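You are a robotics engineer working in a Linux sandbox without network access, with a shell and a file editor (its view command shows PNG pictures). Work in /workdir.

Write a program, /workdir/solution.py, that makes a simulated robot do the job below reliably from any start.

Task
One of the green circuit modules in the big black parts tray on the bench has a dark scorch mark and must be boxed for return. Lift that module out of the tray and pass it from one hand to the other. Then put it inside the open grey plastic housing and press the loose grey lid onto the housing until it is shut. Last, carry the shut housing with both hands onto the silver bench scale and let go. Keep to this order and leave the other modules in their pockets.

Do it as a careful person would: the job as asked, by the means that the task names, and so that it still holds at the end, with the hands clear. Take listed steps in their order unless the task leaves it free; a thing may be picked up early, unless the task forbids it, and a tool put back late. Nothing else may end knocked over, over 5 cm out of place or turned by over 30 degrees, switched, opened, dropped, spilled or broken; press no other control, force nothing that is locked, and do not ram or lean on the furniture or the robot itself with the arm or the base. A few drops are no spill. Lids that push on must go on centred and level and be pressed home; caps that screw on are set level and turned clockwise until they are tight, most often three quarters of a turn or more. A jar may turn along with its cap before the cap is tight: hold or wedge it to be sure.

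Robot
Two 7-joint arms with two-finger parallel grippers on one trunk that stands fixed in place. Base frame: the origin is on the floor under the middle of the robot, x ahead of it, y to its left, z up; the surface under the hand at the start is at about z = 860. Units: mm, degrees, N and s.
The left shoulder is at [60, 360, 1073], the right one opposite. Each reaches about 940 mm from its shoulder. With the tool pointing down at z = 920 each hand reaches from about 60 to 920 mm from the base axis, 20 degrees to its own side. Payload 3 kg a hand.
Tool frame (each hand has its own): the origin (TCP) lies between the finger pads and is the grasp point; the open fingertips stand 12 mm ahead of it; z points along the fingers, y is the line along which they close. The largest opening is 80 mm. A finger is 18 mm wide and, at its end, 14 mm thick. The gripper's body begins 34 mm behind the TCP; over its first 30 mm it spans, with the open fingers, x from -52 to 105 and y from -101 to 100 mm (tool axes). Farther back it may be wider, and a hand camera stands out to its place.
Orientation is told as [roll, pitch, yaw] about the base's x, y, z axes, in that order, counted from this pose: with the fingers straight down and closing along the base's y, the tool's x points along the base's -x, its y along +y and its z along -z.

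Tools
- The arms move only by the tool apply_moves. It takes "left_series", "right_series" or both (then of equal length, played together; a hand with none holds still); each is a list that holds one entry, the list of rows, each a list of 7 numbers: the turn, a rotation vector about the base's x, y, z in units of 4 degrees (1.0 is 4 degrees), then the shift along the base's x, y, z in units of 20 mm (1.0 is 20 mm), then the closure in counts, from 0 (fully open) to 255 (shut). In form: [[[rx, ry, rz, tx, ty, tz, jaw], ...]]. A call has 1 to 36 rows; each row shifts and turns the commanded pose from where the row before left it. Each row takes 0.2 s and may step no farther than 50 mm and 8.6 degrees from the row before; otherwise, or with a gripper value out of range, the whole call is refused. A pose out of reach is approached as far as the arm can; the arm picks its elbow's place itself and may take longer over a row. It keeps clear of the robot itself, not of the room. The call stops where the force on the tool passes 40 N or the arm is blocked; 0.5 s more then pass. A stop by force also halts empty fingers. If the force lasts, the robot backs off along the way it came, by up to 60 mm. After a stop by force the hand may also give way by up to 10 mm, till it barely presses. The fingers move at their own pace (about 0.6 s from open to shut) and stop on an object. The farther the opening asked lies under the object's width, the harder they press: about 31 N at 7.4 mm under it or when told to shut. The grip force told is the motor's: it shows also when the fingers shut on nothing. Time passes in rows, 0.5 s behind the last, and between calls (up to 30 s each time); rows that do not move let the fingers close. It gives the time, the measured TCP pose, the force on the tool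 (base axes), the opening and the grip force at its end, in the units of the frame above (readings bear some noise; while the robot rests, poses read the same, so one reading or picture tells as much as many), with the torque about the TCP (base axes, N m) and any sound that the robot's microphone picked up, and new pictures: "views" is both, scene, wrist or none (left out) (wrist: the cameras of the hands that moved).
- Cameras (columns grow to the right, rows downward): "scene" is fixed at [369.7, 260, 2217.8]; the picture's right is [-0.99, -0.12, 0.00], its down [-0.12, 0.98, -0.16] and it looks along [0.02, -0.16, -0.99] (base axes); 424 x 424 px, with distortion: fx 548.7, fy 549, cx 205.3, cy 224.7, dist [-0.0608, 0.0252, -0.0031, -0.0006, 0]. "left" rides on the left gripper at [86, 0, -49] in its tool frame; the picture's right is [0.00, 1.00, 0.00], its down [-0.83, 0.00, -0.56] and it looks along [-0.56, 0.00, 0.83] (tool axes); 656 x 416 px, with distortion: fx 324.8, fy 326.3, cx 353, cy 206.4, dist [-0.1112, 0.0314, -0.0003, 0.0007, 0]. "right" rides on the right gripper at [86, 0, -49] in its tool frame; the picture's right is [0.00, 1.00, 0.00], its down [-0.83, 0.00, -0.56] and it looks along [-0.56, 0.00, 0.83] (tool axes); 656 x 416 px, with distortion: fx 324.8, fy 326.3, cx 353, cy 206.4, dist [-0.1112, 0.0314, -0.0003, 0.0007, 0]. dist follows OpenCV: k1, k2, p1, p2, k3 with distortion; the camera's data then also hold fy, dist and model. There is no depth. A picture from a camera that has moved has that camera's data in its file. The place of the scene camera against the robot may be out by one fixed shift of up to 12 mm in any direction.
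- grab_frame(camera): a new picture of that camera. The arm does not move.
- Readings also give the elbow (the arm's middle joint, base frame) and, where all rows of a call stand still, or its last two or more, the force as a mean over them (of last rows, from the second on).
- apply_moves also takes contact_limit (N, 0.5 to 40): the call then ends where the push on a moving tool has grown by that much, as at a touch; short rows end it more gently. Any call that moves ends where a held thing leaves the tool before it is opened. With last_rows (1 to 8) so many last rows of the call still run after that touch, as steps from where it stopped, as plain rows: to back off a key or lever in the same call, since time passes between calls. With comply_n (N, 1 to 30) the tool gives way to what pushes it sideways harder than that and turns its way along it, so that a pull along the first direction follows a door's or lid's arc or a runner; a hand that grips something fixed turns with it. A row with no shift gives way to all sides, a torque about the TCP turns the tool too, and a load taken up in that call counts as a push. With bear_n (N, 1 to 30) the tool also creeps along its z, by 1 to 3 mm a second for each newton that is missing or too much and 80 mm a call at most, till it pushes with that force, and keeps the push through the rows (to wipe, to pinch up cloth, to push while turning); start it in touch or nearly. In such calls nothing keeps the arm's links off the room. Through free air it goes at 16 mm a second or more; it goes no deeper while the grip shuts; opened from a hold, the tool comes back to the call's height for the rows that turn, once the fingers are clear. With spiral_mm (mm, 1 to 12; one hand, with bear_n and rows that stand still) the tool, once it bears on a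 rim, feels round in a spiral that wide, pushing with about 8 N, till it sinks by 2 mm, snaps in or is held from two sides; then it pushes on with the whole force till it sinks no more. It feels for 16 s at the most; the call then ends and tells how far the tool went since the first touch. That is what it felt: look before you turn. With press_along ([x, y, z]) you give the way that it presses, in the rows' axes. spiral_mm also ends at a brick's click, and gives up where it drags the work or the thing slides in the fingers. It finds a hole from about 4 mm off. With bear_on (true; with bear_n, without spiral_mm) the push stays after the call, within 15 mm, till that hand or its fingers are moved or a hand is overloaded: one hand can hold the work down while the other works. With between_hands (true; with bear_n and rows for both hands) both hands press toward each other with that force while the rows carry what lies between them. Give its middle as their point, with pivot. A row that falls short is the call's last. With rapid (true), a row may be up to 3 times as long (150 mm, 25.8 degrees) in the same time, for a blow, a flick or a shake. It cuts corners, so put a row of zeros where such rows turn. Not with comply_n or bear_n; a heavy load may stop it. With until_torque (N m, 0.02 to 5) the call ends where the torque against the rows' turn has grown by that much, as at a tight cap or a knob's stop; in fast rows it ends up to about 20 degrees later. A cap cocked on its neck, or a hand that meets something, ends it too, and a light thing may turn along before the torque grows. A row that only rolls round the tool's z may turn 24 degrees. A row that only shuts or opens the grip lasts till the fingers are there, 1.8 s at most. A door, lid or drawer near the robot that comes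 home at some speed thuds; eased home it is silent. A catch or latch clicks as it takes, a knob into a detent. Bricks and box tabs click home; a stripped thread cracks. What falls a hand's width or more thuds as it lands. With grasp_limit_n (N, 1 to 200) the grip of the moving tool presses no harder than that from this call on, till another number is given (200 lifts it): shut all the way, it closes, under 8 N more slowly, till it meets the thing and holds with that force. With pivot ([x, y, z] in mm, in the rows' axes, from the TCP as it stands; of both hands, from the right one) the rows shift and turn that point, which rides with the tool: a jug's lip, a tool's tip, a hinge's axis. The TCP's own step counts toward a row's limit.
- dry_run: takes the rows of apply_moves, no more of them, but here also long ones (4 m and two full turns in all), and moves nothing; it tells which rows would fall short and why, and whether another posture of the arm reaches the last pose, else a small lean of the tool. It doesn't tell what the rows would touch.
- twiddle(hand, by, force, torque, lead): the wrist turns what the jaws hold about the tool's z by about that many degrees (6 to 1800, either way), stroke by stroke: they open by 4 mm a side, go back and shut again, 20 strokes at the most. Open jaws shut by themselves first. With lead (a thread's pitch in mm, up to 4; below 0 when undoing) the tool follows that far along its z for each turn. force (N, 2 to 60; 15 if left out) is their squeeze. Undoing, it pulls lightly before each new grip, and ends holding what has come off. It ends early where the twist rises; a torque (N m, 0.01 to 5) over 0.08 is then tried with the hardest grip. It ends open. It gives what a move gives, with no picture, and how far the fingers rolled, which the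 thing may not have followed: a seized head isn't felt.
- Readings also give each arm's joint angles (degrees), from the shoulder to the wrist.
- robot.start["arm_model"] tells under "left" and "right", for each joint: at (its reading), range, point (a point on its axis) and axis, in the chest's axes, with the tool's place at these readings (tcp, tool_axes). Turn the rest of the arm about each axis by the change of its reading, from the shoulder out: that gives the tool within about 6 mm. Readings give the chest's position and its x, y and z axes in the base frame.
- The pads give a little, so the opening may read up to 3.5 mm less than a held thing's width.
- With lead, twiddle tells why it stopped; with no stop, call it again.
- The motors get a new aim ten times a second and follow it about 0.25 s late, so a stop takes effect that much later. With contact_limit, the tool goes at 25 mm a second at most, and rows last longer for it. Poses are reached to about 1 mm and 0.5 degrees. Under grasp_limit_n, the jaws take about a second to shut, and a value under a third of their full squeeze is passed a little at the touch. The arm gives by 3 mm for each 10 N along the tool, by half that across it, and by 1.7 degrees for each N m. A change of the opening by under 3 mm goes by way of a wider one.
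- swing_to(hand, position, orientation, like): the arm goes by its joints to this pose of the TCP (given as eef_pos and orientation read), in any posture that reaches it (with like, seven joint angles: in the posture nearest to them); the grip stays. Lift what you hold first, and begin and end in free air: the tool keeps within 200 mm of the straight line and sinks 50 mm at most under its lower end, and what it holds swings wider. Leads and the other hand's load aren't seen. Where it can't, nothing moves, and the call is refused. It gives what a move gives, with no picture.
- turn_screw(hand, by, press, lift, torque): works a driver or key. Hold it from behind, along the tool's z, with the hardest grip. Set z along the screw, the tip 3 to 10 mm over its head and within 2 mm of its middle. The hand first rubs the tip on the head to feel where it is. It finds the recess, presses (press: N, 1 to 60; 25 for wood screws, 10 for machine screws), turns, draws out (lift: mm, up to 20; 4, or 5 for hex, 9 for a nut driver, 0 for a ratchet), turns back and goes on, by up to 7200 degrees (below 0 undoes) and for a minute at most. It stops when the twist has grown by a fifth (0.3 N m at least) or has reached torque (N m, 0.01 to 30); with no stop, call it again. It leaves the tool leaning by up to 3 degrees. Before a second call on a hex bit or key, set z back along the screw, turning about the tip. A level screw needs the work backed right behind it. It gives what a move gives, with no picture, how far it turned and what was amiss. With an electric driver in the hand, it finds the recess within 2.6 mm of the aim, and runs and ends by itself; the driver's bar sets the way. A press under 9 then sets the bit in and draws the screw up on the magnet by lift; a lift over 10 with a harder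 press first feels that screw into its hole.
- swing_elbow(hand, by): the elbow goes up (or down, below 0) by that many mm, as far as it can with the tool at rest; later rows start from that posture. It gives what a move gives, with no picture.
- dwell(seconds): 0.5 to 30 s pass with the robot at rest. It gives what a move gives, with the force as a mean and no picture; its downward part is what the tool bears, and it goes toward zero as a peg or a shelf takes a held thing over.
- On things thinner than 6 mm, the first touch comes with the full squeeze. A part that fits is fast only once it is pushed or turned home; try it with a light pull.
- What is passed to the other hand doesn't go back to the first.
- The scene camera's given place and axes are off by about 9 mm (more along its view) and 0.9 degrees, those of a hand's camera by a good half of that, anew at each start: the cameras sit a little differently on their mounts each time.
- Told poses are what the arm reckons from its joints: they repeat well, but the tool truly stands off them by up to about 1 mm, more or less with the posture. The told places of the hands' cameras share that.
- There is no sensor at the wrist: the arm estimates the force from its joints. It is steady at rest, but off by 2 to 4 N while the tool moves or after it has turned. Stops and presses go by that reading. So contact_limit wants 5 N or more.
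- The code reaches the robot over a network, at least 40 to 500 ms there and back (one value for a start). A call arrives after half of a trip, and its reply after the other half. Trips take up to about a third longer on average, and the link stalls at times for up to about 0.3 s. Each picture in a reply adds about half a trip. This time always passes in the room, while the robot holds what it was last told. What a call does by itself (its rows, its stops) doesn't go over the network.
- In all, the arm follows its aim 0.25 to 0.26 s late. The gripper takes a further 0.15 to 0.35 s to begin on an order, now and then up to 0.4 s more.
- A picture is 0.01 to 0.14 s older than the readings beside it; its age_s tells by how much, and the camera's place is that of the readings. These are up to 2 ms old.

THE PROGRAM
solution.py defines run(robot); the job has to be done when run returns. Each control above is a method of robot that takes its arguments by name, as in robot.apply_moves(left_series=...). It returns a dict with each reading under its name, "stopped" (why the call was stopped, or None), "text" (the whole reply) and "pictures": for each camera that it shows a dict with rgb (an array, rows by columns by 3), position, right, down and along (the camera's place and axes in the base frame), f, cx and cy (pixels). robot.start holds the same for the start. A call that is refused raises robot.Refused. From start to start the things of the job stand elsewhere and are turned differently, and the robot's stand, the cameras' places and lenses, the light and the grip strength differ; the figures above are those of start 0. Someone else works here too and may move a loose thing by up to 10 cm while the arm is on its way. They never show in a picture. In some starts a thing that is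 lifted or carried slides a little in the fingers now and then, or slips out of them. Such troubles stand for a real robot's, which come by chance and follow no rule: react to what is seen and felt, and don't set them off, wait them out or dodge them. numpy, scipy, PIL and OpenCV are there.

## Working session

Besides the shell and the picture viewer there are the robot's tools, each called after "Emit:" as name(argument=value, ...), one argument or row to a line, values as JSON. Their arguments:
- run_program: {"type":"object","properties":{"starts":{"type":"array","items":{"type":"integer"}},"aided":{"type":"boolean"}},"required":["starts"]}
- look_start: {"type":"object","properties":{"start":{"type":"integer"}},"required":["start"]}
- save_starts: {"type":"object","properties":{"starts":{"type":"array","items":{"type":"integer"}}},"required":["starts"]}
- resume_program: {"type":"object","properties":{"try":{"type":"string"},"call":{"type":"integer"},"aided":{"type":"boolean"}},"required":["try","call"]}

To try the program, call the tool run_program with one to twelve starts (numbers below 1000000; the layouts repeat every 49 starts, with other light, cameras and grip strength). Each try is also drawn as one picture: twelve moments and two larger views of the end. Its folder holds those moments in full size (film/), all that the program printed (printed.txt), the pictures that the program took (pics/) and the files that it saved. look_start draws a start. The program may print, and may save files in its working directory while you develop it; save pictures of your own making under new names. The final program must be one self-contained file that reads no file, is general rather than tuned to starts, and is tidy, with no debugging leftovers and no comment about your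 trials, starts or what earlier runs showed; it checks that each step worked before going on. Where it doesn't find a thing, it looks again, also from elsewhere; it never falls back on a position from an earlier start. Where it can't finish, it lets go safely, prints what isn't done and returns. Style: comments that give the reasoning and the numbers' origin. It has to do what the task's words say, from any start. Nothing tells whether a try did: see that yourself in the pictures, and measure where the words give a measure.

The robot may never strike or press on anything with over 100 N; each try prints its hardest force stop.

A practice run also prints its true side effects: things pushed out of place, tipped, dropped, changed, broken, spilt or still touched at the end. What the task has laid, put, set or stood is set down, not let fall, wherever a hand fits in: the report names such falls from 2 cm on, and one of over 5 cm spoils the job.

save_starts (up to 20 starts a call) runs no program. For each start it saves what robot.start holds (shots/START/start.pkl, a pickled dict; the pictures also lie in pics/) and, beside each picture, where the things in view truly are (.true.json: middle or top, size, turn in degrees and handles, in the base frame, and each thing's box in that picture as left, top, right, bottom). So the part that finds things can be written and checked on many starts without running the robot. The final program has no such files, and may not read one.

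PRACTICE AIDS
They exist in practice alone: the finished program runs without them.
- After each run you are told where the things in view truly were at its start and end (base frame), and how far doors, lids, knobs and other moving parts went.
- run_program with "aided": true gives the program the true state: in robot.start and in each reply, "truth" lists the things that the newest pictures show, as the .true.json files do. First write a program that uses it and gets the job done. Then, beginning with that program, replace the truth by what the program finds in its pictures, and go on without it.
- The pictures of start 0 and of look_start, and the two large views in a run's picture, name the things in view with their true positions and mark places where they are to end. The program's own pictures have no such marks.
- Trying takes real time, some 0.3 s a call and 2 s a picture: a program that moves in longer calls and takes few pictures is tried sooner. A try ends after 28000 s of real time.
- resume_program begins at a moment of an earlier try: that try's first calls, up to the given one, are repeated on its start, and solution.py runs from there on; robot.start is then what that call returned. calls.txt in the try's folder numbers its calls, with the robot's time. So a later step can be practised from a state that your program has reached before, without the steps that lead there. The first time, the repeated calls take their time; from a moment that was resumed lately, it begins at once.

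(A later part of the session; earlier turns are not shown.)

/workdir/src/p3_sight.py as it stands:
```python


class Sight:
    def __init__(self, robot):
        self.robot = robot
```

```bash
cd /workdir; ls; ls src tools runs; cat build.sh; wc -l src/*
```

```text
__pycache__
build.sh
pics
runs
shots
solution.py
src
start0
tools
view
runs:
004_start0
005_start0
006_start0
007_start0
008_start0
009_start0
010_start0
011_start0
011_start4
012_start1
012_start18
012_start20
012_start21
012_start24
012_start28
012_start36
012_start4
012_start40
012_start46
012_start47
012_start5

src:
dev_log.py
dev_truth.py
p1_geo.py
p2_arms.py
p3_sight.py
p4_plan.py
p5_job.py

tools:
base.py
cam.py
ev.py
exp.py
grid.py
lay.py
mont.py
plantest.py
tab.py
#!/bin/bash
# build.sh [dev_*.py ...]: solution.py = the parts, plus the named hooks
cd /workdir/src; cat p1_geo.py p2_arms.py p3_sight.py p4_plan.py p5_job.py "$@" > ../solution.py; python3 -m py_compile ../solution.py && wc -l ../solution.py
   45 src/dev_log.py
   34 src/dev_truth.py
  190 src/p1_geo.py
   82 src/p2_arms.py
    5 src/p3_sight.py
  129 src/p4_plan.py
  350 src/p5_job.py
  835 total
```

```bash
cd /workdir; cat src/p1_geo.py src/p2_arms.py
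```

```text
"""Box the scorched module, shut the housing and carry it onto the bench scale.

Lengths are in mm and angles in degrees. Poses are 4x4 matrices in the base frame.
"""
import itertools
from collections import namedtuple

import cv2
import numpy as np
from scipy.spatial.transform import Rotation

LEFT, RIGHT = 'left', 'right'
HANDS = (LEFT, RIGHT)
BENCH = 860.0


class Setback(Exception):
    """A step did not go as planned; the job looks afresh and goes on from what it sees."""


# ---------------------------------------------------------------- poses

inv = np.linalg.inv
DOWN = np.diag([-1.0, 1.0, -1.0, 1.0])      # the tool at orientation [0, 0, 0]


def frame(x=0.0, y=0.0, z=0.0, yaw=0.0, pitch=0.0, roll=0.0):
    pose = np.eye(4)
    pose[:3, :3] = Rotation.from_euler('xyz', [roll, pitch, yaw], degrees=True).as_matrix()
    pose[:3, 3] = x, y, z
    return pose


def twist(step):
    """The pose of a shift and a rotation vector, six numbers."""
    pose = np.eye(4)
    pose[:3, :3] = Rotation.from_rotvec(step[3:], degrees=True).as_matrix()
    pose[:3, 3] = step[:3]
    return pose


def untwist(pose):
    return np.r_[pose[:3, 3], Rotation.from_matrix(pose[:3, :3]).as_rotvec(degrees=True)]


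def apart(one, other):
    """Distance and angle between two poses."""
    step = untwist(inv(one) @ other)
    return np.linalg.norm(step[:3]), np.linalg.norm(step[3:])


def tip(x, y, z, yaw=0.0, pitch=0.0):
    """The tool with the middle of its fingertips (12 ahead of the TCP) at x, y, z.

    At yaw 0 the camera is on the -x side; a positive pitch raises it.
    """
    return frame(x, y, z, yaw, pitch) @ DOWN @ frame(z=-12)


def up(pose, height):
    return frame(z=height) @ pose


def carry(pose, points):
    """Points given in a frame, or in each of several, told in that frame's parent."""
    return points @ np.swapaxes(pose[..., :3, :3], -1, -2) + pose[..., None, :3, 3]


def wrap(angle):
    return (angle + 180) % 360 - 180


def yaw_of(pose):
    return np.degrees(np.arctan2(pose[1, 0], pose[0, 0]))


def tilt_of(pose):
    return np.degrees(np.arccos(np.clip(pose[2, 2], -1, 1)))


def level(pose):
    return frame(*pose[:3, 3], yaw_of(pose))


def way_between(start, end, bow=0.0):
    """Level poses from one to another, on a line that bows out along x by so much."""
    turn = wrap(yaw_of(end) - yaw_of(start))
    return np.array([frame(*start[:3, 3] + share * (end[:3, 3] - start[:3, 3])
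                           + (bow * np.sin(np.pi * share), 0, 0), yaw_of(start) + share * turn)
                     for share in np.linspace(0, 1, 9)])


# ---------------------------------------------------------------- the parts and how they are held
# Sizes are those of the parts themselves. Each frame lies under the middle of its part, the
# lid's on top of it. The module's connector and the lid's window are both on the +y side.

HOUSING = np.array([51.0, 64.0, 38.0])      # half width, half length, height
LID = np.array([55.0, 68.0, 10.0])
SCALE = np.array([85.0, 110.0, 18.0])
FLOOR = 4.0                                 # the housing's floor
SHUT = 41.5                                 # top of the shut lid: the walls and its plate
TARE_BUTTON = np.array([55.0, -85.0, 18.0])
TRAY_HEIGHT, TESTER_HEIGHT, STAND_HEIGHT = 105.0, 73.0, 48.0

Grip = namedtuple('Grip', 'pose opening width')     # tool in the part's frame, jaws open, jaws shut

# The connector (44 x 16, 20 high) is all that stands out of a pocket. Holding its -x end and
# leaning that way leaves the notched side of the board free for the other hand.
CONNECTOR = Grip(tip(-28, 43, 19, 0, -14), 30, 15.6)
# The board is 86 x 112, but only 74 across from its notch: the one span that the jaws can take.
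NOTCH = Grip(tip(28, -18.5, 4, 180, -17), 80, 73.5)
# One finger in the lid's window, the other on its edge. The camera is raised clear of the tray.
WINDOW = Grip(tip(33.5, 45.6, -5, -90, 18), 56, 43.0)

# A finger (14 thick) does not fit in the 4.5 gap between module and wall. So the module goes in
# +y edge first, tilted just so far that the finger on its -y edge stays over the wall. With the
# low edge at y = 52, the tilted connector and the high edge both clear the walls by about 3.
SEAT = frame(-41.5, 53, FLOOR) @ twist([0, 0, 0, -13.5, -7.5, 0]) @ frame(43, -56, 0)


# ---------------------------------------------------------------- room for the arms

SHOULDER = {LEFT: np.array([60.0, 360.0, 1073.0]), RIGHT: np.array([60.0, -360.0, 1073.0])}
# An obstacle: a rectangle, grown all round by a radius, that stands up to a z in the base frame.
Box = namedtuple('Box', 'pose half_x half_y radius top')


def hand_points(opening):
    """Points on the hull of the gripper, in the tool frame."""
    def swept(profile, ys):
        return [(x, y, z) for x, z in profile for y in ys]
    pad = opening / 2
    points = swept([(-9, 12), (9, 12), (-9, -5), (9, -5)], (-pad - 14, -pad, pad, pad + 14))
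    points += swept([(-11, -23), (11, -23)], (-pad - 25, pad + 25))
    points += swept([(s * x, z) for s in (-1, 1) for x, z in ((17, -34), (27, -55), (32, -80))],
                    np.linspace(-101, 101, 9))                                   # body
    points += swept([(-52, -45), (-52, -83)], (-17, 17))                         # block at its back
    points += swept([(90, -47), (72, -56), (110, -70), (90, -83)], (-25, 0, 25))  # camera
    points += [(50 * np.cos(a), 50 * np.sin(a), z)
               for a in np.arange(8) * np.pi / 4 for z in (-105, -170)]          # wrist
    return np.array(points, float)


def outline(half_x, half_y, z=0.0):
    """Points round a rectangle, about 25 apart."""
    xs, ys = (np.linspace(-half, half, int(half / 12) + 2) for half in (half_x, half_y))
    return np.array([(x, y, z) for x in xs for y in ys if abs(x) == half_x or abs(y) == half_y])


def outside(excess):
    """Signed distance from a box, given by how much each coordinate exceeds the box's."""
    return np.linalg.norm(np.maximum(excess, 0), axis=-1) + np.minimum(excess.max(-1), 0)


def clearance(poses, points, boxes):
    """For each pose, the least distance from the points that it carries to any of the boxes."""
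    least = np.full(np.shape(poses)[:-2], 200.0)
    for box in boxes:
        local = carry(inv(box.pose) @ poses, points)
        out = np.abs(local[..., :2]) - (box.half_x, box.half_y)
        out = np.stack([outside(out) - box.radius, local[..., 2] + box.pose[2, 3] - box.top], -1)
        least = np.minimum(least, outside(out).min(-1))
    return least


def wrist_of(hand, poses):
    """The last joint's place and the wrist's middle (207 behind the TCP, then 88 aside)."""
    along = poses[..., :3, 2]
    joint = poses[..., :3, 3] - 207 * along
    aside = SHOULDER[hand] - joint
    aside -= (aside * along).sum(-1, keepdims=True) * along
    return joint, joint + 88 * aside / np.linalg.norm(aside, axis=-1, keepdims=True)


def in_reach(hand, poses):
    """Whether the arm can take these poses in its natural posture, elbow up.

    Stretched, shoulder and wrist are 719 apart. The last joint ranges from -209 to 119, which
    leaves a gap of 16 to each side of 135; 20 more allow for where the arm puts its elbow.
    """
    joint, wrist = wrist_of(hand, poses)
    stretch = np.linalg.norm(wrist - SHOULDER[hand], axis=-1)
    x, y = ((poses[..., :3, axis] * (wrist - joint)).sum(-1) for axis in (0, 1))
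    roll = np.degrees(np.arctan2(y, x)) * (1 if hand == LEFT else -1)
    return (stretch > 200) & (stretch < 708) & (np.abs(wrap(roll - 135)) > 36)


def room(hand, poses, opening, boxes):
    """The gripper's clearance at these poses; far below zero where the arm cannot get there."""
    return np.where(in_reach(hand, poses), clearance(poses, hand_points(opening), boxes), -200.0)


# ---------------------------------------------------------------- moving the arms

def split(hand, pose):
    """An orientation as a lean (rotation vector) and a yaw that lies in the last joint's range."""
    along = pose[:3, 2]
    axis = np.cross([0, 0, -1], along)
    sine = np.linalg.norm(axis)
    lean = axis / max(sine, 1e-9) * np.degrees(np.arctan2(sine, -along[2]))
    bearing = pose[:2, 3] - SHOULDER[hand][:2]
    middle = np.degrees(np.arctan2(bearing[1], bearing[0])) + (-45 if hand == LEFT else 45)
    yaw = yaw_of(twist([0, 0, 0, *-lean]) @ pose @ DOWN)
    return np.r_[lean, middle + wrap(yaw - middle)]


def join(place, angles):
    return twist([*place, *angles[:3]]) @ frame(yaw=angles[3]) @ DOWN


class Arms:
    """Turns poses into rows, and keeps the latest readings."""

    def __init__(self, robot):
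        self.robot = robot
        self.now = robot.start
        self.jaw = {hand: 0 for hand in HANDS}

    def pose(self, hand):
        roll, pitch, yaw = self.now[hand + '_orientation']
        return frame(*self.now[hand + '_eef_pos'], yaw, pitch, roll) @ DOWN

    def width(self, hand):
        return self.now[hand + '_gripper_width']

    def rows(self, ways, step):
        """Rows through each hand's poses, at most step mm and 7.5 degrees (of 8.6 allowed) each."""
        rows = {hand: [] for hand in ways}
        for leg in range(len(next(iter(ways.values()))) - 1):
            ends = {hand: [np.r_[pose[:3, 3], split(hand, pose)] for pose in way[leg:leg + 2]]
                    for hand, way in ways.items()}
            count = int(np.ceil(max(max(np.linalg.norm((b - a)[:3]) / step,
                                        (np.linalg.norm((b - a)[3:6]) + abs((b - a)[6])) / 7.5)
                                    for a, b in ends.values())))
            for hand, (a, b) in ends.items():
                poses = [join(point[:3], point[3:]) for point in np.linspace(a, b, count + 1)]
                for before, after in zip(poses, poses[1:]):
                    turn = untwist(after @ inv(before))[3:]
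                    shift = after[:3, 3] - before[:3, 3]
                    rows[hand].append([*(turn / 4).tolist(), *(shift / 20).tolist(), self.jaw[hand]])
        return rows

    def play(self, rows, **options):
        """Plays rows, 36 to a call, and tells why the robot stopped early, if it did."""
        for first in range(0, len(next(iter(rows.values()))), 36):
            series = {hand + '_series': [rows[hand][first:first + 36]] for hand in rows}
            self.now = self.robot.apply_moves(**series, **options)
            if self.now['stopped']:
                return self.now['stopped']
        return None

    def move(self, ways, step=40):
        """Takes each hand through its poses, where nothing is to be met."""
        stopped = self.play(self.rows({hand: [self.pose(hand), *ways[hand]] for hand in ways}, step))
        if stopped:
            raise Setback(f'a move was stopped ({stopped})')
        for hand, way in ways.items():
            distance, angle = apart(self.pose(hand), way[-1])
            if distance > 8 or angle > 4:
                raise Setback(f'the {hand} hand fell short by {distance:.0f} mm')

    def feel(self, ways, limit=6, step=5):
        """Goes slowly through the poses, till a touch. Returns how many mm were left to go."""
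        self.play(self.rows({hand: [self.pose(hand), *ways[hand]] for hand in ways}, step),
                  contact_limit=limit)
        return max(apart(self.pose(hand), way[-1])[0] for hand, way in ways.items())

    def jaws(self, openings, squeeze=200):
        """Sets the openings (0: shut and squeeze). The fingers need up to 0.75 + 0.6 s for it."""
        for hand, opening in openings.items():
            self.jaw[hand] = round(255 * (1 - opening / 80))
        self.play({hand: [[0] * 6 + [self.jaw[hand]]] * 6 for hand in openings}, grasp_limit_n=squeeze)
```

```bash
cd /workdir; cat src/p4_plan.py src/p5_job.py
```

```text
# ---------------------------------------------------------------- plans for a given layout

ENOUGH, AMPLE = 7.0, 13.0       # clearance to go ahead with, and to aim for where there is a choice
CORNER_WIDTH = 30.0             # opening at which the pads meet the two walls of a corner
LIFT = 45.0                     # two-handed carry: well over the scale and its button, yet low
BOWS = (0, -35, -70)            # a way may bow toward the robot, to pass the tray's corner

Carry = namedtuple('Carry', 'grips way end')


def corner_grip(corner, lean):
    """The tool astride an upright corner of the housing, camera outward, leaning outward.

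    The pads (17 high) stand proud of the fingers, so they reach the walls under the lid's skirt,
    which begins 32 up and overhangs by 4. Leaning lowers the camera, so the pads then go higher.
    """
    sx, sy = ((1, 1), (-1, 1), (-1, -1), (1, -1))[corner % 4]
    inward = frame(sx * HOUSING[0], sy * HOUSING[1], 0, 225 + 90 * corner)
    return inward @ frame(CORNER_WIDTH / 2, 0, 13 + lean / 4, 0, -lean) @ DOWN @ frame(9, 0, -12)


def carry_room(grips, poses, boxes):
    """Clearance of both hands that hold the housing at these poses, and of wrist from wrist."""
    tools = {hand: poses @ grips[hand] for hand in HANDS}
    least = np.minimum(*(room(hand, tools[hand], CORNER_WIDTH + 24, boxes) for hand in HANDS))
    for a, b in itertools.product(*(wrist_of(hand, tools[hand]) for hand in HANDS)):
        least = np.minimum(least, np.linalg.norm(a - b, axis=-1) - 140)     # two wrists' radii
    # Each hand stays on its own side, so that the arms do not cross.
    across = tools[LEFT][..., :3, 3] - tools[RIGHT][..., :3, 3]
    return np.where(across[..., 1] > 0.45 * np.linalg.norm(across, axis=-1), least, -200.0)


def corner_grips(right_leans):
    """Pairs of opposite corners. Upright hands clear most; a little lean parts the wrists."""
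    return [{LEFT: corner_grip(corner + 2, left), RIGHT: corner_grip(corner, right)}
            for right in right_leans for left in (8, 0) for corner in range(4)]


def right_leans(scale):
    """Leaning outward adds to the right arm's reach, which a far scale calls for."""
    distance = np.linalg.norm((scale[:3, 3] - SHOULDER[RIGHT])[:2])
    return (8, 2, 16) if distance < 860 else (16, 26) if distance < 925 else (26,)


def plan_carry(housing, scale, boxes, wanted):
    """Grips and an end pose as near the scale's middle as the arms allow, or None."""
    shifts = [(0, 0)] + [(r * np.cos(a), r * np.sin(a))
                         for r in range(12, 110, 12) for a in np.arange(16) * np.pi / 8]
    options = [(np.hypot(*shift) + 0.15 * abs(turn), shift, turn)
               for shift in shifts for turn in range(-60, 61, 15)]
    options.sort(key=lambda option: option[0])
    costs = np.array([option[0] for option in options])
    ends = np.array([frame(*scale[:2, 3] + shift, scale[2, 3] + SCALE[2], yaw_of(housing) + turn)
                     for _, shift, turn in options])
    # The housing's weight must come well inside the plate, and none of it near the tare button.
    good = (np.abs((inv(scale) @ ends)[:, :2, 3]) < SCALE[:2] - 22).all(1)
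    button = carry(inv(ends) @ scale, TARE_BUTTON[None])[:, 0, :2]
    good &= (np.abs(button) - HOUSING[:2]).max(1) > 22
    ends, costs = ends[good], costs[good]
    others = [box for name, box in boxes.items() if name != 'scale']
    best, least_cost = None, np.inf
    for grips in corner_grips(right_leans(scale)):
        start = carry_room(grips, housing, boxes.values())
        if start < wanted:
            continue
        finish = carry_room(grips, ends, others)
        cost = costs + 2 * np.maximum(20 - np.minimum(start, finish), 0)
        for i in np.argsort(np.where(finish >= wanted, cost, np.inf))[:12]:
            if finish[i] < wanted or cost[i] >= least_cost:
                break
            for bow in BOWS:
                way = way_between(up(housing, LIFT), up(ends[i], LIFT - SCALE[2]), bow)
                if min(carry_room(grips, way, boxes.values()).min(),
                       clearance(way, outline(*LID[:2]), others).min()) >= wanted:
                    best, least_cost = Carry(grips, way, ends[i]), cost[i]
                    break
    return best


def work_room(poses, steps, scale, boxes):
    """The least clearance that these steps would have, for each of several poses of the housing."""
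    lid_gone = [box for name, box in boxes.items() if name != 'lid']
    rooms = {
        'module': lambda at: room(RIGHT, at @ SEAT @ NOTCH.pose, NOTCH.opening, boxes.values()),
        'lid': lambda at: room(RIGHT, up(at, SHUT) @ WINDOW.pose, WINDOW.opening, lid_gone),
        'carry': lambda at: np.max([carry_room(grips, at, lid_gone)
                                    for grips in corner_grips(right_leans(scale))], 0)}
    least = np.full(len(poses), 200.0)
    for step in steps:
        alive = least > 0
        least[alive] = np.minimum(least[alive], rooms[step](poses[alive]))
    return least


def handles(lid_on):
    """Grips by which one hand can slide the housing along the bench."""
    if not lid_on:      # a wall, over the module's parts and beside its connector
        places = ((28, 62.3, 0), (0, -62.3, 0), (49.3, 0, 90), (-49.3, 0, 90))
        return [Grip(tip(x, y, 24, yaw + flip), 24, 3.5) for x, y, yaw in places for flip in (0, 180)]
    places = ((33.5, 44.5, 90, 56, 43.0), (-15, 62.2, 0, 22, 11.5))     # through the lid's window
    return [Grip(tip(x, y, SHUT - 6, yaw + flip), opening, width)
            for x, y, yaw, opening, width in places for flip in (0, 180)]


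def plan_slide(housing, steps, scale, boxes, edge, wanted):
    """The shortest slide along the bench that makes room for the steps: (grip, way) or None."""
    x, y = housing[:2, 3]
    options = sorted((np.hypot(dx, dy) + 0.7 * abs(turn), dx, dy, turn)
                     for dx in range(-192, 61, 12) for dy in range(-156, 157, 12)
                     for turn in range(-90, 91, 10) if x + dx > edge + 55)
    footprint = outline(*HOUSING[:2], 5.0)
    halves = [np.eye(4), frame(yaw=180)] if 'module' in steps else [np.eye(4)]
    for first in range(0, len(options), 300):
        ends = np.array([frame(x + dx, y + dy, housing[2, 3], yaw_of(housing) + turn)
                         for _, dx, dy, turn in options[first:first + 300]])
        ends = ends[clearance(ends, footprint, boxes.values()) > wanted]
        work = np.max([work_room(ends @ half, steps, scale, boxes) for half in halves], 0)
        for end in ends[work >= wanted]:
            way = way_between(housing, end)
            free = clearance(way, footprint, boxes.values())
            if free.min() < min(ENOUGH, free[0] - 1):
                continue
            grips = handles(lid_on='lid' not in steps and 'module' not in steps)
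            rooms = [room(LEFT, way @ grip.pose, grip.opening, boxes.values()).min() for grip in grips]
            if max(rooms) > ENOUGH:
                return grips[np.argmax(rooms)], way
    return None


# ---------------------------------------------------------------- the job

TRAVEL = BENCH + TRAY_HEIGHT + 25       # what is higher than this passes over all on the bench
PARK = {LEFT: tip(420, 530, 1100), RIGHT: tip(420, -500, 1100)}
SIGHT_HEIGHT = {'module': 15, 'housing': 30, 'lid': 0, 'shut housing': 35, 'scale': 18}
OTHER = {LEFT: RIGHT, RIGHT: LEFT}
CAMERA = np.array([86.0, 0.0, -49.0])   # in the tool frame; it looks 34 degrees toward the fingers


def view(target, distance, yaw, tilt):
    """The tool pose from which the camera sees the target, so many degrees off straight down.

    The target comes 5 degrees over the picture's middle, away from the fingers.
    """
    tool = frame(yaw=yaw, pitch=34 - tilt) @ DOWN
    sight = (frame(yaw=yaw, pitch=5 - tilt) @ DOWN)[:3, 2]
    return frame(*target - distance * sight - tool[:3, :3] @ CAMERA) @ tool


class Job:
    def __init__(self, robot):
        self.arms = Arms(robot)
        self.sight = Sight(robot)
        self.at = {}                                # where each thing was last seen
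        self.fixed = {}                             # boxes of the tray, the tester, the lid's stand
        self.edge = None                            # x of the bench's near edge
        self.held = {hand: None for hand in HANDS}  # (name, grip) of what each hand holds
        self.passed = False                         # whether the module has changed hands
        self.steps = ['module', 'lid', 'carry']     # what is still to do

    # ------------------------------------------------------------ getting about

    def boxes(self, *without):
        boxes = dict(self.fixed)
        boxes['scale'] = Box(self.at['scale'], *SCALE[:2] - 15, 15, BENCH + SCALE[2] + 3)
        if 'lid' in self.steps and not self.holds(RIGHT, 'lid'):
            boxes['lid'] = Box(level(self.at['lid']), *LID[:2], 0, self.at['lid'][2, 3])
        boxes['housing'] = Box(level(self.at['housing']), *HOUSING[:2], 0, BENCH + HOUSING[2])
        return {name: box for name, box in boxes.items() if name not in without}

    def holds(self, hand, name):
        return self.held[hand] is not None and self.held[hand][0] == name

    def raised(self, hand, pose):
        """The pose lifted, if need be, till the gripper and what hangs from it can travel."""
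        lowest = carry(pose, hand_points(80))[:, 2].min() - (25 if self.held[hand] else 0)
        return up(pose, max(0, TRAVEL - lowest))

    def travel(self, goals):
        """Up, across and down. A hand that is not needed gets out of the way first."""
        for hand in HANDS:
            if hand not in goals and not self.held[hand]:
                self.park(hand)
        self.fly(goals)

    def fly(self, goals):
        self.arms.move({hand: [self.raised(hand, self.arms.pose(hand)), self.raised(hand, goal), goal]
                        for hand, goal in goals.items()},
                       step=25 if any(self.held[hand] for hand in goals) else 45)

    def park(self, hand):
        if apart(self.arms.pose(hand), PARK[hand])[0] > 20:
            self.fly({hand: PARK[hand]})

    # ------------------------------------------------------------ looking

    def look_at(self, hand, name, distance, yaws, tilts=(0, 15, 30, 45)):
        """A picture of where the thing was last seen, from the first of these views in reach."""
        target = carry(self.at[name.split()[-1]], np.array([[0, 0, SIGHT_HEIGHT[name]]]))[0]
        for tilt, yaw in itertools.product(tilts, yaws):
            pose = view(target, distance, yaw, tilt)
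            if in_reach(hand, pose):
                self.travel({hand: pose})
                return self.sight.shot(hand, self.arms)
        raise Setback(f'the {hand} camera cannot get a view of the {name}')

    def locate(self, hand, name):
        """Finds a thing that lies free: close by where it was, else from farther off and all round."""
        if not self.held[hand] and self.arms.width(hand) < 70:
            self.arms.jaws({hand: 80})
        side = -1 if hand == LEFT else 1
        near = 300 if name == 'scale' else 210
        for yaw in (0, 60 * side, 120 * side):
            found = self.sight.find(name, self.look_at(hand, name, near, (yaw, yaw + 30 * side)))
            if found is not None:
                moved = apart(found, self.at[name.split()[-1]])[0]
                self.at[name.split()[-1]] = found
                if moved < 30:      # else it lay too far out in the picture to be measured well
                    return found
            else:
                self.search(name)
        raise Setback(f'the {name} cannot be made out')

    def survey(self, round_=0):
        """Pictures of the whole bench, from each hand that is free."""
        x, yaw = ((450, 0), (520, 0), (400, 20))[round_ % 3]
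        goals = {hand: view(np.array([x, y, BENCH]), 480, yaw * side, 8)
                 for hand, y, side in ((LEFT, 300, -1), (RIGHT, -130, 1)) if not self.held[hand]}
        self.arms.jaws({hand: 80 for hand in goals})
        for hand in HANDS:
            if hand not in goals:
                self.park(hand)
        self.fly(goals)
        return [self.sight.shot(hand, self.arms) for hand in goals]

    def search(self, name):
        for round_ in range(3):
            found = self.sight.find(name, *self.survey(round_))
            if found is not None:
                self.at[name.split()[-1]] = found
                return
        raise Setback(f'the {name} is nowhere to be seen')

    def track(self, hands, name, guess):
        """Checks from where the hands are that a thing is about where it should be; measures it."""
        found = self.sight.track(name, guess, *(self.sight.shot(hand, self.arms) for hand in hands))
        if found is None:
            raise Setback(f'the {name} is not where it was')
        return found

    def get_bearings(self):
        shots = self.survey()
        self.fixed, self.edge = self.sight.furniture(*shots)
        for name in ('housing', 'lid', 'scale', 'module'):
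            self.at[name] = self.sight.find(name, *shots)
            if self.at[name] is None:
                self.search(name)
        self.fixed['stand'] = Box(level(self.at['lid']), 0, 20, 58, BENCH + STAND_HEIGHT)
        for hand, side in ((RIGHT, 1), (LEFT, -1)):
            shots = [self.look_at(hand, 'housing', distance, [yaw * side, (yaw + 25) * side], [tilt, tilt + 15, tilt + 30])
                     for distance, yaw, tilt in ((250, 0, 30), (210, 80, 0), (250, 165, 25), (200, 40, 0))]
            self.at['housing'] = self.sight.calibrate(self.at['housing'], *shots)

    # ------------------------------------------------------------ taking hold

    def check_hold(self, hand):
        name, grip = self.held[hand]
        if abs(self.arms.width(hand) - grip.width) > 3:
            self.held[hand] = None
            raise Setback(f'the {hand} hand does not hold the {name}')

    def grasp(self, hand, name, grip, hover=60):
        """Comes down on a thing that has just been located, after a last look from close by."""
        key = name.split()[-1]
        self.arms.jaws({hand: grip.opening})
        self.travel({hand: up(self.at[key] @ grip.pose, hover)})
        self.at[key] = self.track([hand], name, self.at[key])
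        goal = self.at[key] @ grip.pose
        self.arms.move({hand: [up(goal, 28)]}, step=15)
        if self.arms.feel({hand: [up(goal, 20), goal]}) > 3.5:
            raise Setback(f'the fingers met something on their way to the {name}')
        self.arms.jaws({hand: 0})
        self.held[hand] = (name, grip)
        self.check_hold(hand)

    def let_go(self, hand, rise=45):
        opening, self.held[hand] = self.held[hand][1].opening, None
        self.arms.jaws({hand: opening})
        self.arms.move({hand: [up(self.arms.pose(hand), rise)]}, step=12)

    def in_hand(self, hand):
        """Where the held thing is in the tool frame, as the hand's own camera sees it."""
        name, grip = self.held[hand]
        self.check_hold(hand)
        tool = self.arms.pose(hand)
        self.at[name] = self.sight.track_held(name, tool @ inv(grip.pose), self.sight.shot(hand, self.arms))
        return inv(tool) @ self.at[name]

    # ------------------------------------------------------------ making room

    def make_room(self):
        """Slides the housing, if it stands too near something for the hands to work at it."""
        name = 'housing' if 'lid' in self.steps else 'shut housing'
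        for _ in range(3):
            housing, scale, boxes = level(self.at['housing']), self.at['scale'], self.boxes('housing')
            turns = np.array([housing, housing @ frame(yaw=180)][:2 if 'module' in self.steps else 1])
            # Room for all steps at once saves a later slide; in a tight spot, take them one by one.
            for count in range(len(self.steps), 0, -1):
                work = work_room(turns, self.steps[:count], scale, boxes)
                if work.max() >= ENOUGH:
                    self.at['housing'] = turns[work.argmax()]
                    return
                slide = (plan_slide(housing, self.steps[:count], scale, boxes, self.edge, AMPLE) or
                         plan_slide(housing, self.steps[:count], scale, boxes, self.edge, ENOUGH + 2))
                if slide:
                    break
            else:
                break
            grip, way = slide
            self.grasp(LEFT, name, grip, hover=90)
            # Bearing down by a millimetre (3 N) keeps the housing on the bench.
            short = self.arms.feel({LEFT: [up(pose @ grip.pose, -1) for pose in way[1:]]}, limit=15)
            self.at['housing'] = level(self.arms.pose(LEFT) @ inv(grip.pose))
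            self.let_go(LEFT)
            if short > 6:
                raise Setback('the housing met something as it slid')
            self.locate(LEFT, name)
        raise Setback('there is no room to work at the housing')

    # ------------------------------------------------------------ the module

    def pass_over(self):
        """The right hand takes the module from the left, low over the barest part of the bench."""
        spots = np.array([frame(x, y, BENCH, -90) for x in range(int(self.edge) + 80, 560, 20)
                          for y in range(-140, 300, 20)])
        spots = spots[in_reach(LEFT, up(spots, 85) @ CONNECTOR.pose)
                      & in_reach(RIGHT, up(spots, 85) @ NOTCH.pose)]
        bare = np.minimum(clearance(spots, outline(43, 56), self.boxes().values()), 40)
        spot = up(spots[np.argmax(bare - 0.05 * np.abs(spots[:, 1, 3] - 60))], 85)
        self.travel({LEFT: spot @ CONNECTOR.pose})
        module = self.arms.pose(LEFT) @ self.in_hand(LEFT)
        self.arms.jaws({RIGHT: NOTCH.opening})
        self.fly({RIGHT: module @ frame(110, 0, 50) @ NOTCH.pose})
        self.arms.move({RIGHT: [module @ frame(50, 0, 12) @ NOTCH.pose]}, step=15)
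        # The open jaws clear the board by only 3 a side, so the right hand aims by its own camera.
        module = self.track([RIGHT], 'module', module)
        if self.arms.feel({RIGHT: [module @ frame(32) @ NOTCH.pose, module @ NOTCH.pose]}) > 3:
            raise Setback('the right fingers met the module on their way in')
        self.arms.jaws({RIGHT: 0})
        self.held[RIGHT] = ('module', NOTCH)
        self.check_hold(RIGHT)
        self.passed, self.held[LEFT] = True, None
        self.arms.jaws({LEFT: CONNECTOR.opening})
        self.arms.move({LEFT: [module @ frame(-30, 0, 25) @ CONNECTOR.pose,
                               module @ frame(-70, 0, 60) @ CONNECTOR.pose]}, step=12)
        self.check_hold(RIGHT)

    def put_module_in(self):
        grip = self.held[RIGHT][1]
        self.travel({RIGHT: up(self.at['housing'] @ SEAT @ grip.pose, 80)})
        self.at['housing'] = self.track([RIGHT], 'housing', self.at['housing'])
        goal = self.at['housing'] @ SEAT @ inv(self.in_hand(RIGHT))
        self.arms.move({RIGHT: [up(goal, 48)]}, step=12)
        if self.arms.feel({RIGHT: [up(goal, 40), up(goal, -0.5)]}, limit=5, step=4) > 5:
            raise Setback('the module met the housing on its way in')
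        self.check_hold(RIGHT)
        self.at['module'] = up(self.at['housing'], FLOOR)
        self.let_go(RIGHT)

    def box_module(self):
        if not any(self.held.values()):
            self.locate(LEFT, 'housing')
            self.make_room()
            self.locate(LEFT, 'module')
            self.grasp(LEFT, 'module', CONNECTOR)
            self.arms.move({LEFT: [up(self.arms.pose(LEFT), 25)]}, step=6)
        if self.held[LEFT]:
            self.pass_over()
        self.put_module_in()
        self.locate(RIGHT, 'module')
        self.locate(RIGHT, 'housing')

    # ------------------------------------------------------------ the lid

    def shut_lid(self):
        self.make_room()
        if not self.held[RIGHT]:
            self.locate(RIGHT, 'lid')
            self.grasp(RIGHT, 'lid', WINDOW, hover=70)
            self.arms.move({RIGHT: [up(self.arms.pose(RIGHT), 20)]}, step=6)
        self.travel({RIGHT: self.at['housing'] @ frame(0, -60, SHUT + 85) @ WINDOW.pose})
        self.at['housing'] = self.track([RIGHT], 'housing', self.at['housing'])
        grip = inv(self.in_hand(RIGHT))
        shut = up(self.at['housing'], SHUT + 0.8)
        corner = frame(-52, -65, -LID[2])
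        tilted = corner @ twist([0, 0, 0, 2.5, -3.1, 0]) @ inv(corner)
        hooked = shut @ frame(-3.5, -3.5, 2.2) @ tilted @ grip
        self.arms.move({RIGHT: [up(hooked, 50), up(hooked, 18)]}, step=15)
        if self.arms.feel({RIGHT: [up(hooked, 12), hooked]}, step=4) > 3:
            raise Setback('the lid met the housing too soon')
        self.arms.move({RIGHT: [shut @ frame(4, 4, 2.2) @ tilted @ grip]}, step=2)
        self.arms.move({RIGHT: [shut @ frame(6, 6, 1.5) @ grip]}, step=1)
        self.arms.feel({RIGHT: [shut @ frame(6, 6, -3) @ grip]}, step=1)
        self.check_hold(RIGHT)
        self.at['housing'] = self.at['housing'] @ frame(5, 5)
        self.at['lid'] = up(self.at['housing'], SHUT)
        heard = self.arms.now['text']
        self.let_go(RIGHT, rise=25)
        self.arms.jaws({RIGHT: 0})
        press = self.at['lid'] @ tip(0, 0, 0, -90, 18)
        self.arms.move({RIGHT: [up(press, 15)]}, step=15)
        self.arms.feel({RIGHT: [up(press, -8)]}, limit=18, step=3)
        heard += self.arms.now['text']
        self.arms.move({RIGHT: [up(press, 40)]}, step=15)
        if 'snap' not in heard:
            print('no snap')

    # ------------------------------------------------------------ onto the scale

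    def weigh(self):
        self.locate(LEFT, 'scale')
        self.locate(RIGHT, 'shut housing')
        self.make_room()
        housing = self.at['housing']
        boxes = self.boxes('housing')
        plan = plan_carry(housing, self.at['scale'], boxes, ENOUGH) or plan_carry(housing, self.at['scale'], boxes, 3)
        if plan is None:
            raise Setback('there is no way to carry the housing to the scale')
        grips = plan.grips

        def tools(poses):
            return {hand: [pose @ grips[hand] for pose in poses] for hand in HANDS}
        self.arms.jaws({hand: CORNER_WIDTH + 24 for hand in HANDS})
        self.fly({RIGHT: up(housing, 95) @ grips[RIGHT] @ frame(25)})
        self.fly({LEFT: up(housing, 95) @ grips[LEFT] @ frame(25)})
        housing = self.at['housing'] = self.track(HANDS, 'shut housing', housing)
        self.arms.move(tools([up(housing, 50)]), step=15)
        if self.arms.feel(tools([up(housing, 42), housing])) > 3:
            raise Setback('the fingers met something beside the housing')
        self.arms.jaws({hand: 0 for hand in HANDS}, squeeze=12)
        self.arms.play(self.arms.rows(tools([housing, up(housing, LIFT)]), 8))
        way = [up(housing, LIFT), *plan.way[1:]]
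        self.arms.play(self.arms.rows(tools(way), 16))
        self.at['scale'] = self.track(HANDS, 'scale', self.at['scale'])
        self.arms.play(self.arms.rows(tools([way[-1], up(plan.end, -1.5)]), 4))
        self.arms.jaws({hand: CORNER_WIDTH + 24 for hand in HANDS})
        self.arms.move(tools([up(plan.end, 1), up(plan.end, 60)]), step=8)
        self.at['housing'] = plan.end
        self.fly({hand: PARK[hand] for hand in HANDS})
        self.locate(LEFT, 'shut housing')
        self.park(LEFT)


    def recover(self):
        for hand in HANDS:
            if self.held[hand]:
                try:
                    self.check_hold(hand)
                except Setback:
                    pass
        for hand in HANDS:
            self.arms.play(self.arms.rows({hand: [self.arms.pose(hand), self.raised(hand, self.arms.pose(hand))]}, 12))
        self.survey()


def run(robot):
    job = Job(robot)
    job.get_bearings()
    work = {'module': job.box_module, 'lid': job.shut_lid, 'carry': job.weigh}
    for _ in range(3):
        try:
            while job.steps:
                work[job.steps[0]]()
                job.steps.pop(0)
            return
        except Setback as why:
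            print('setback:', why)
            job.recover()
```

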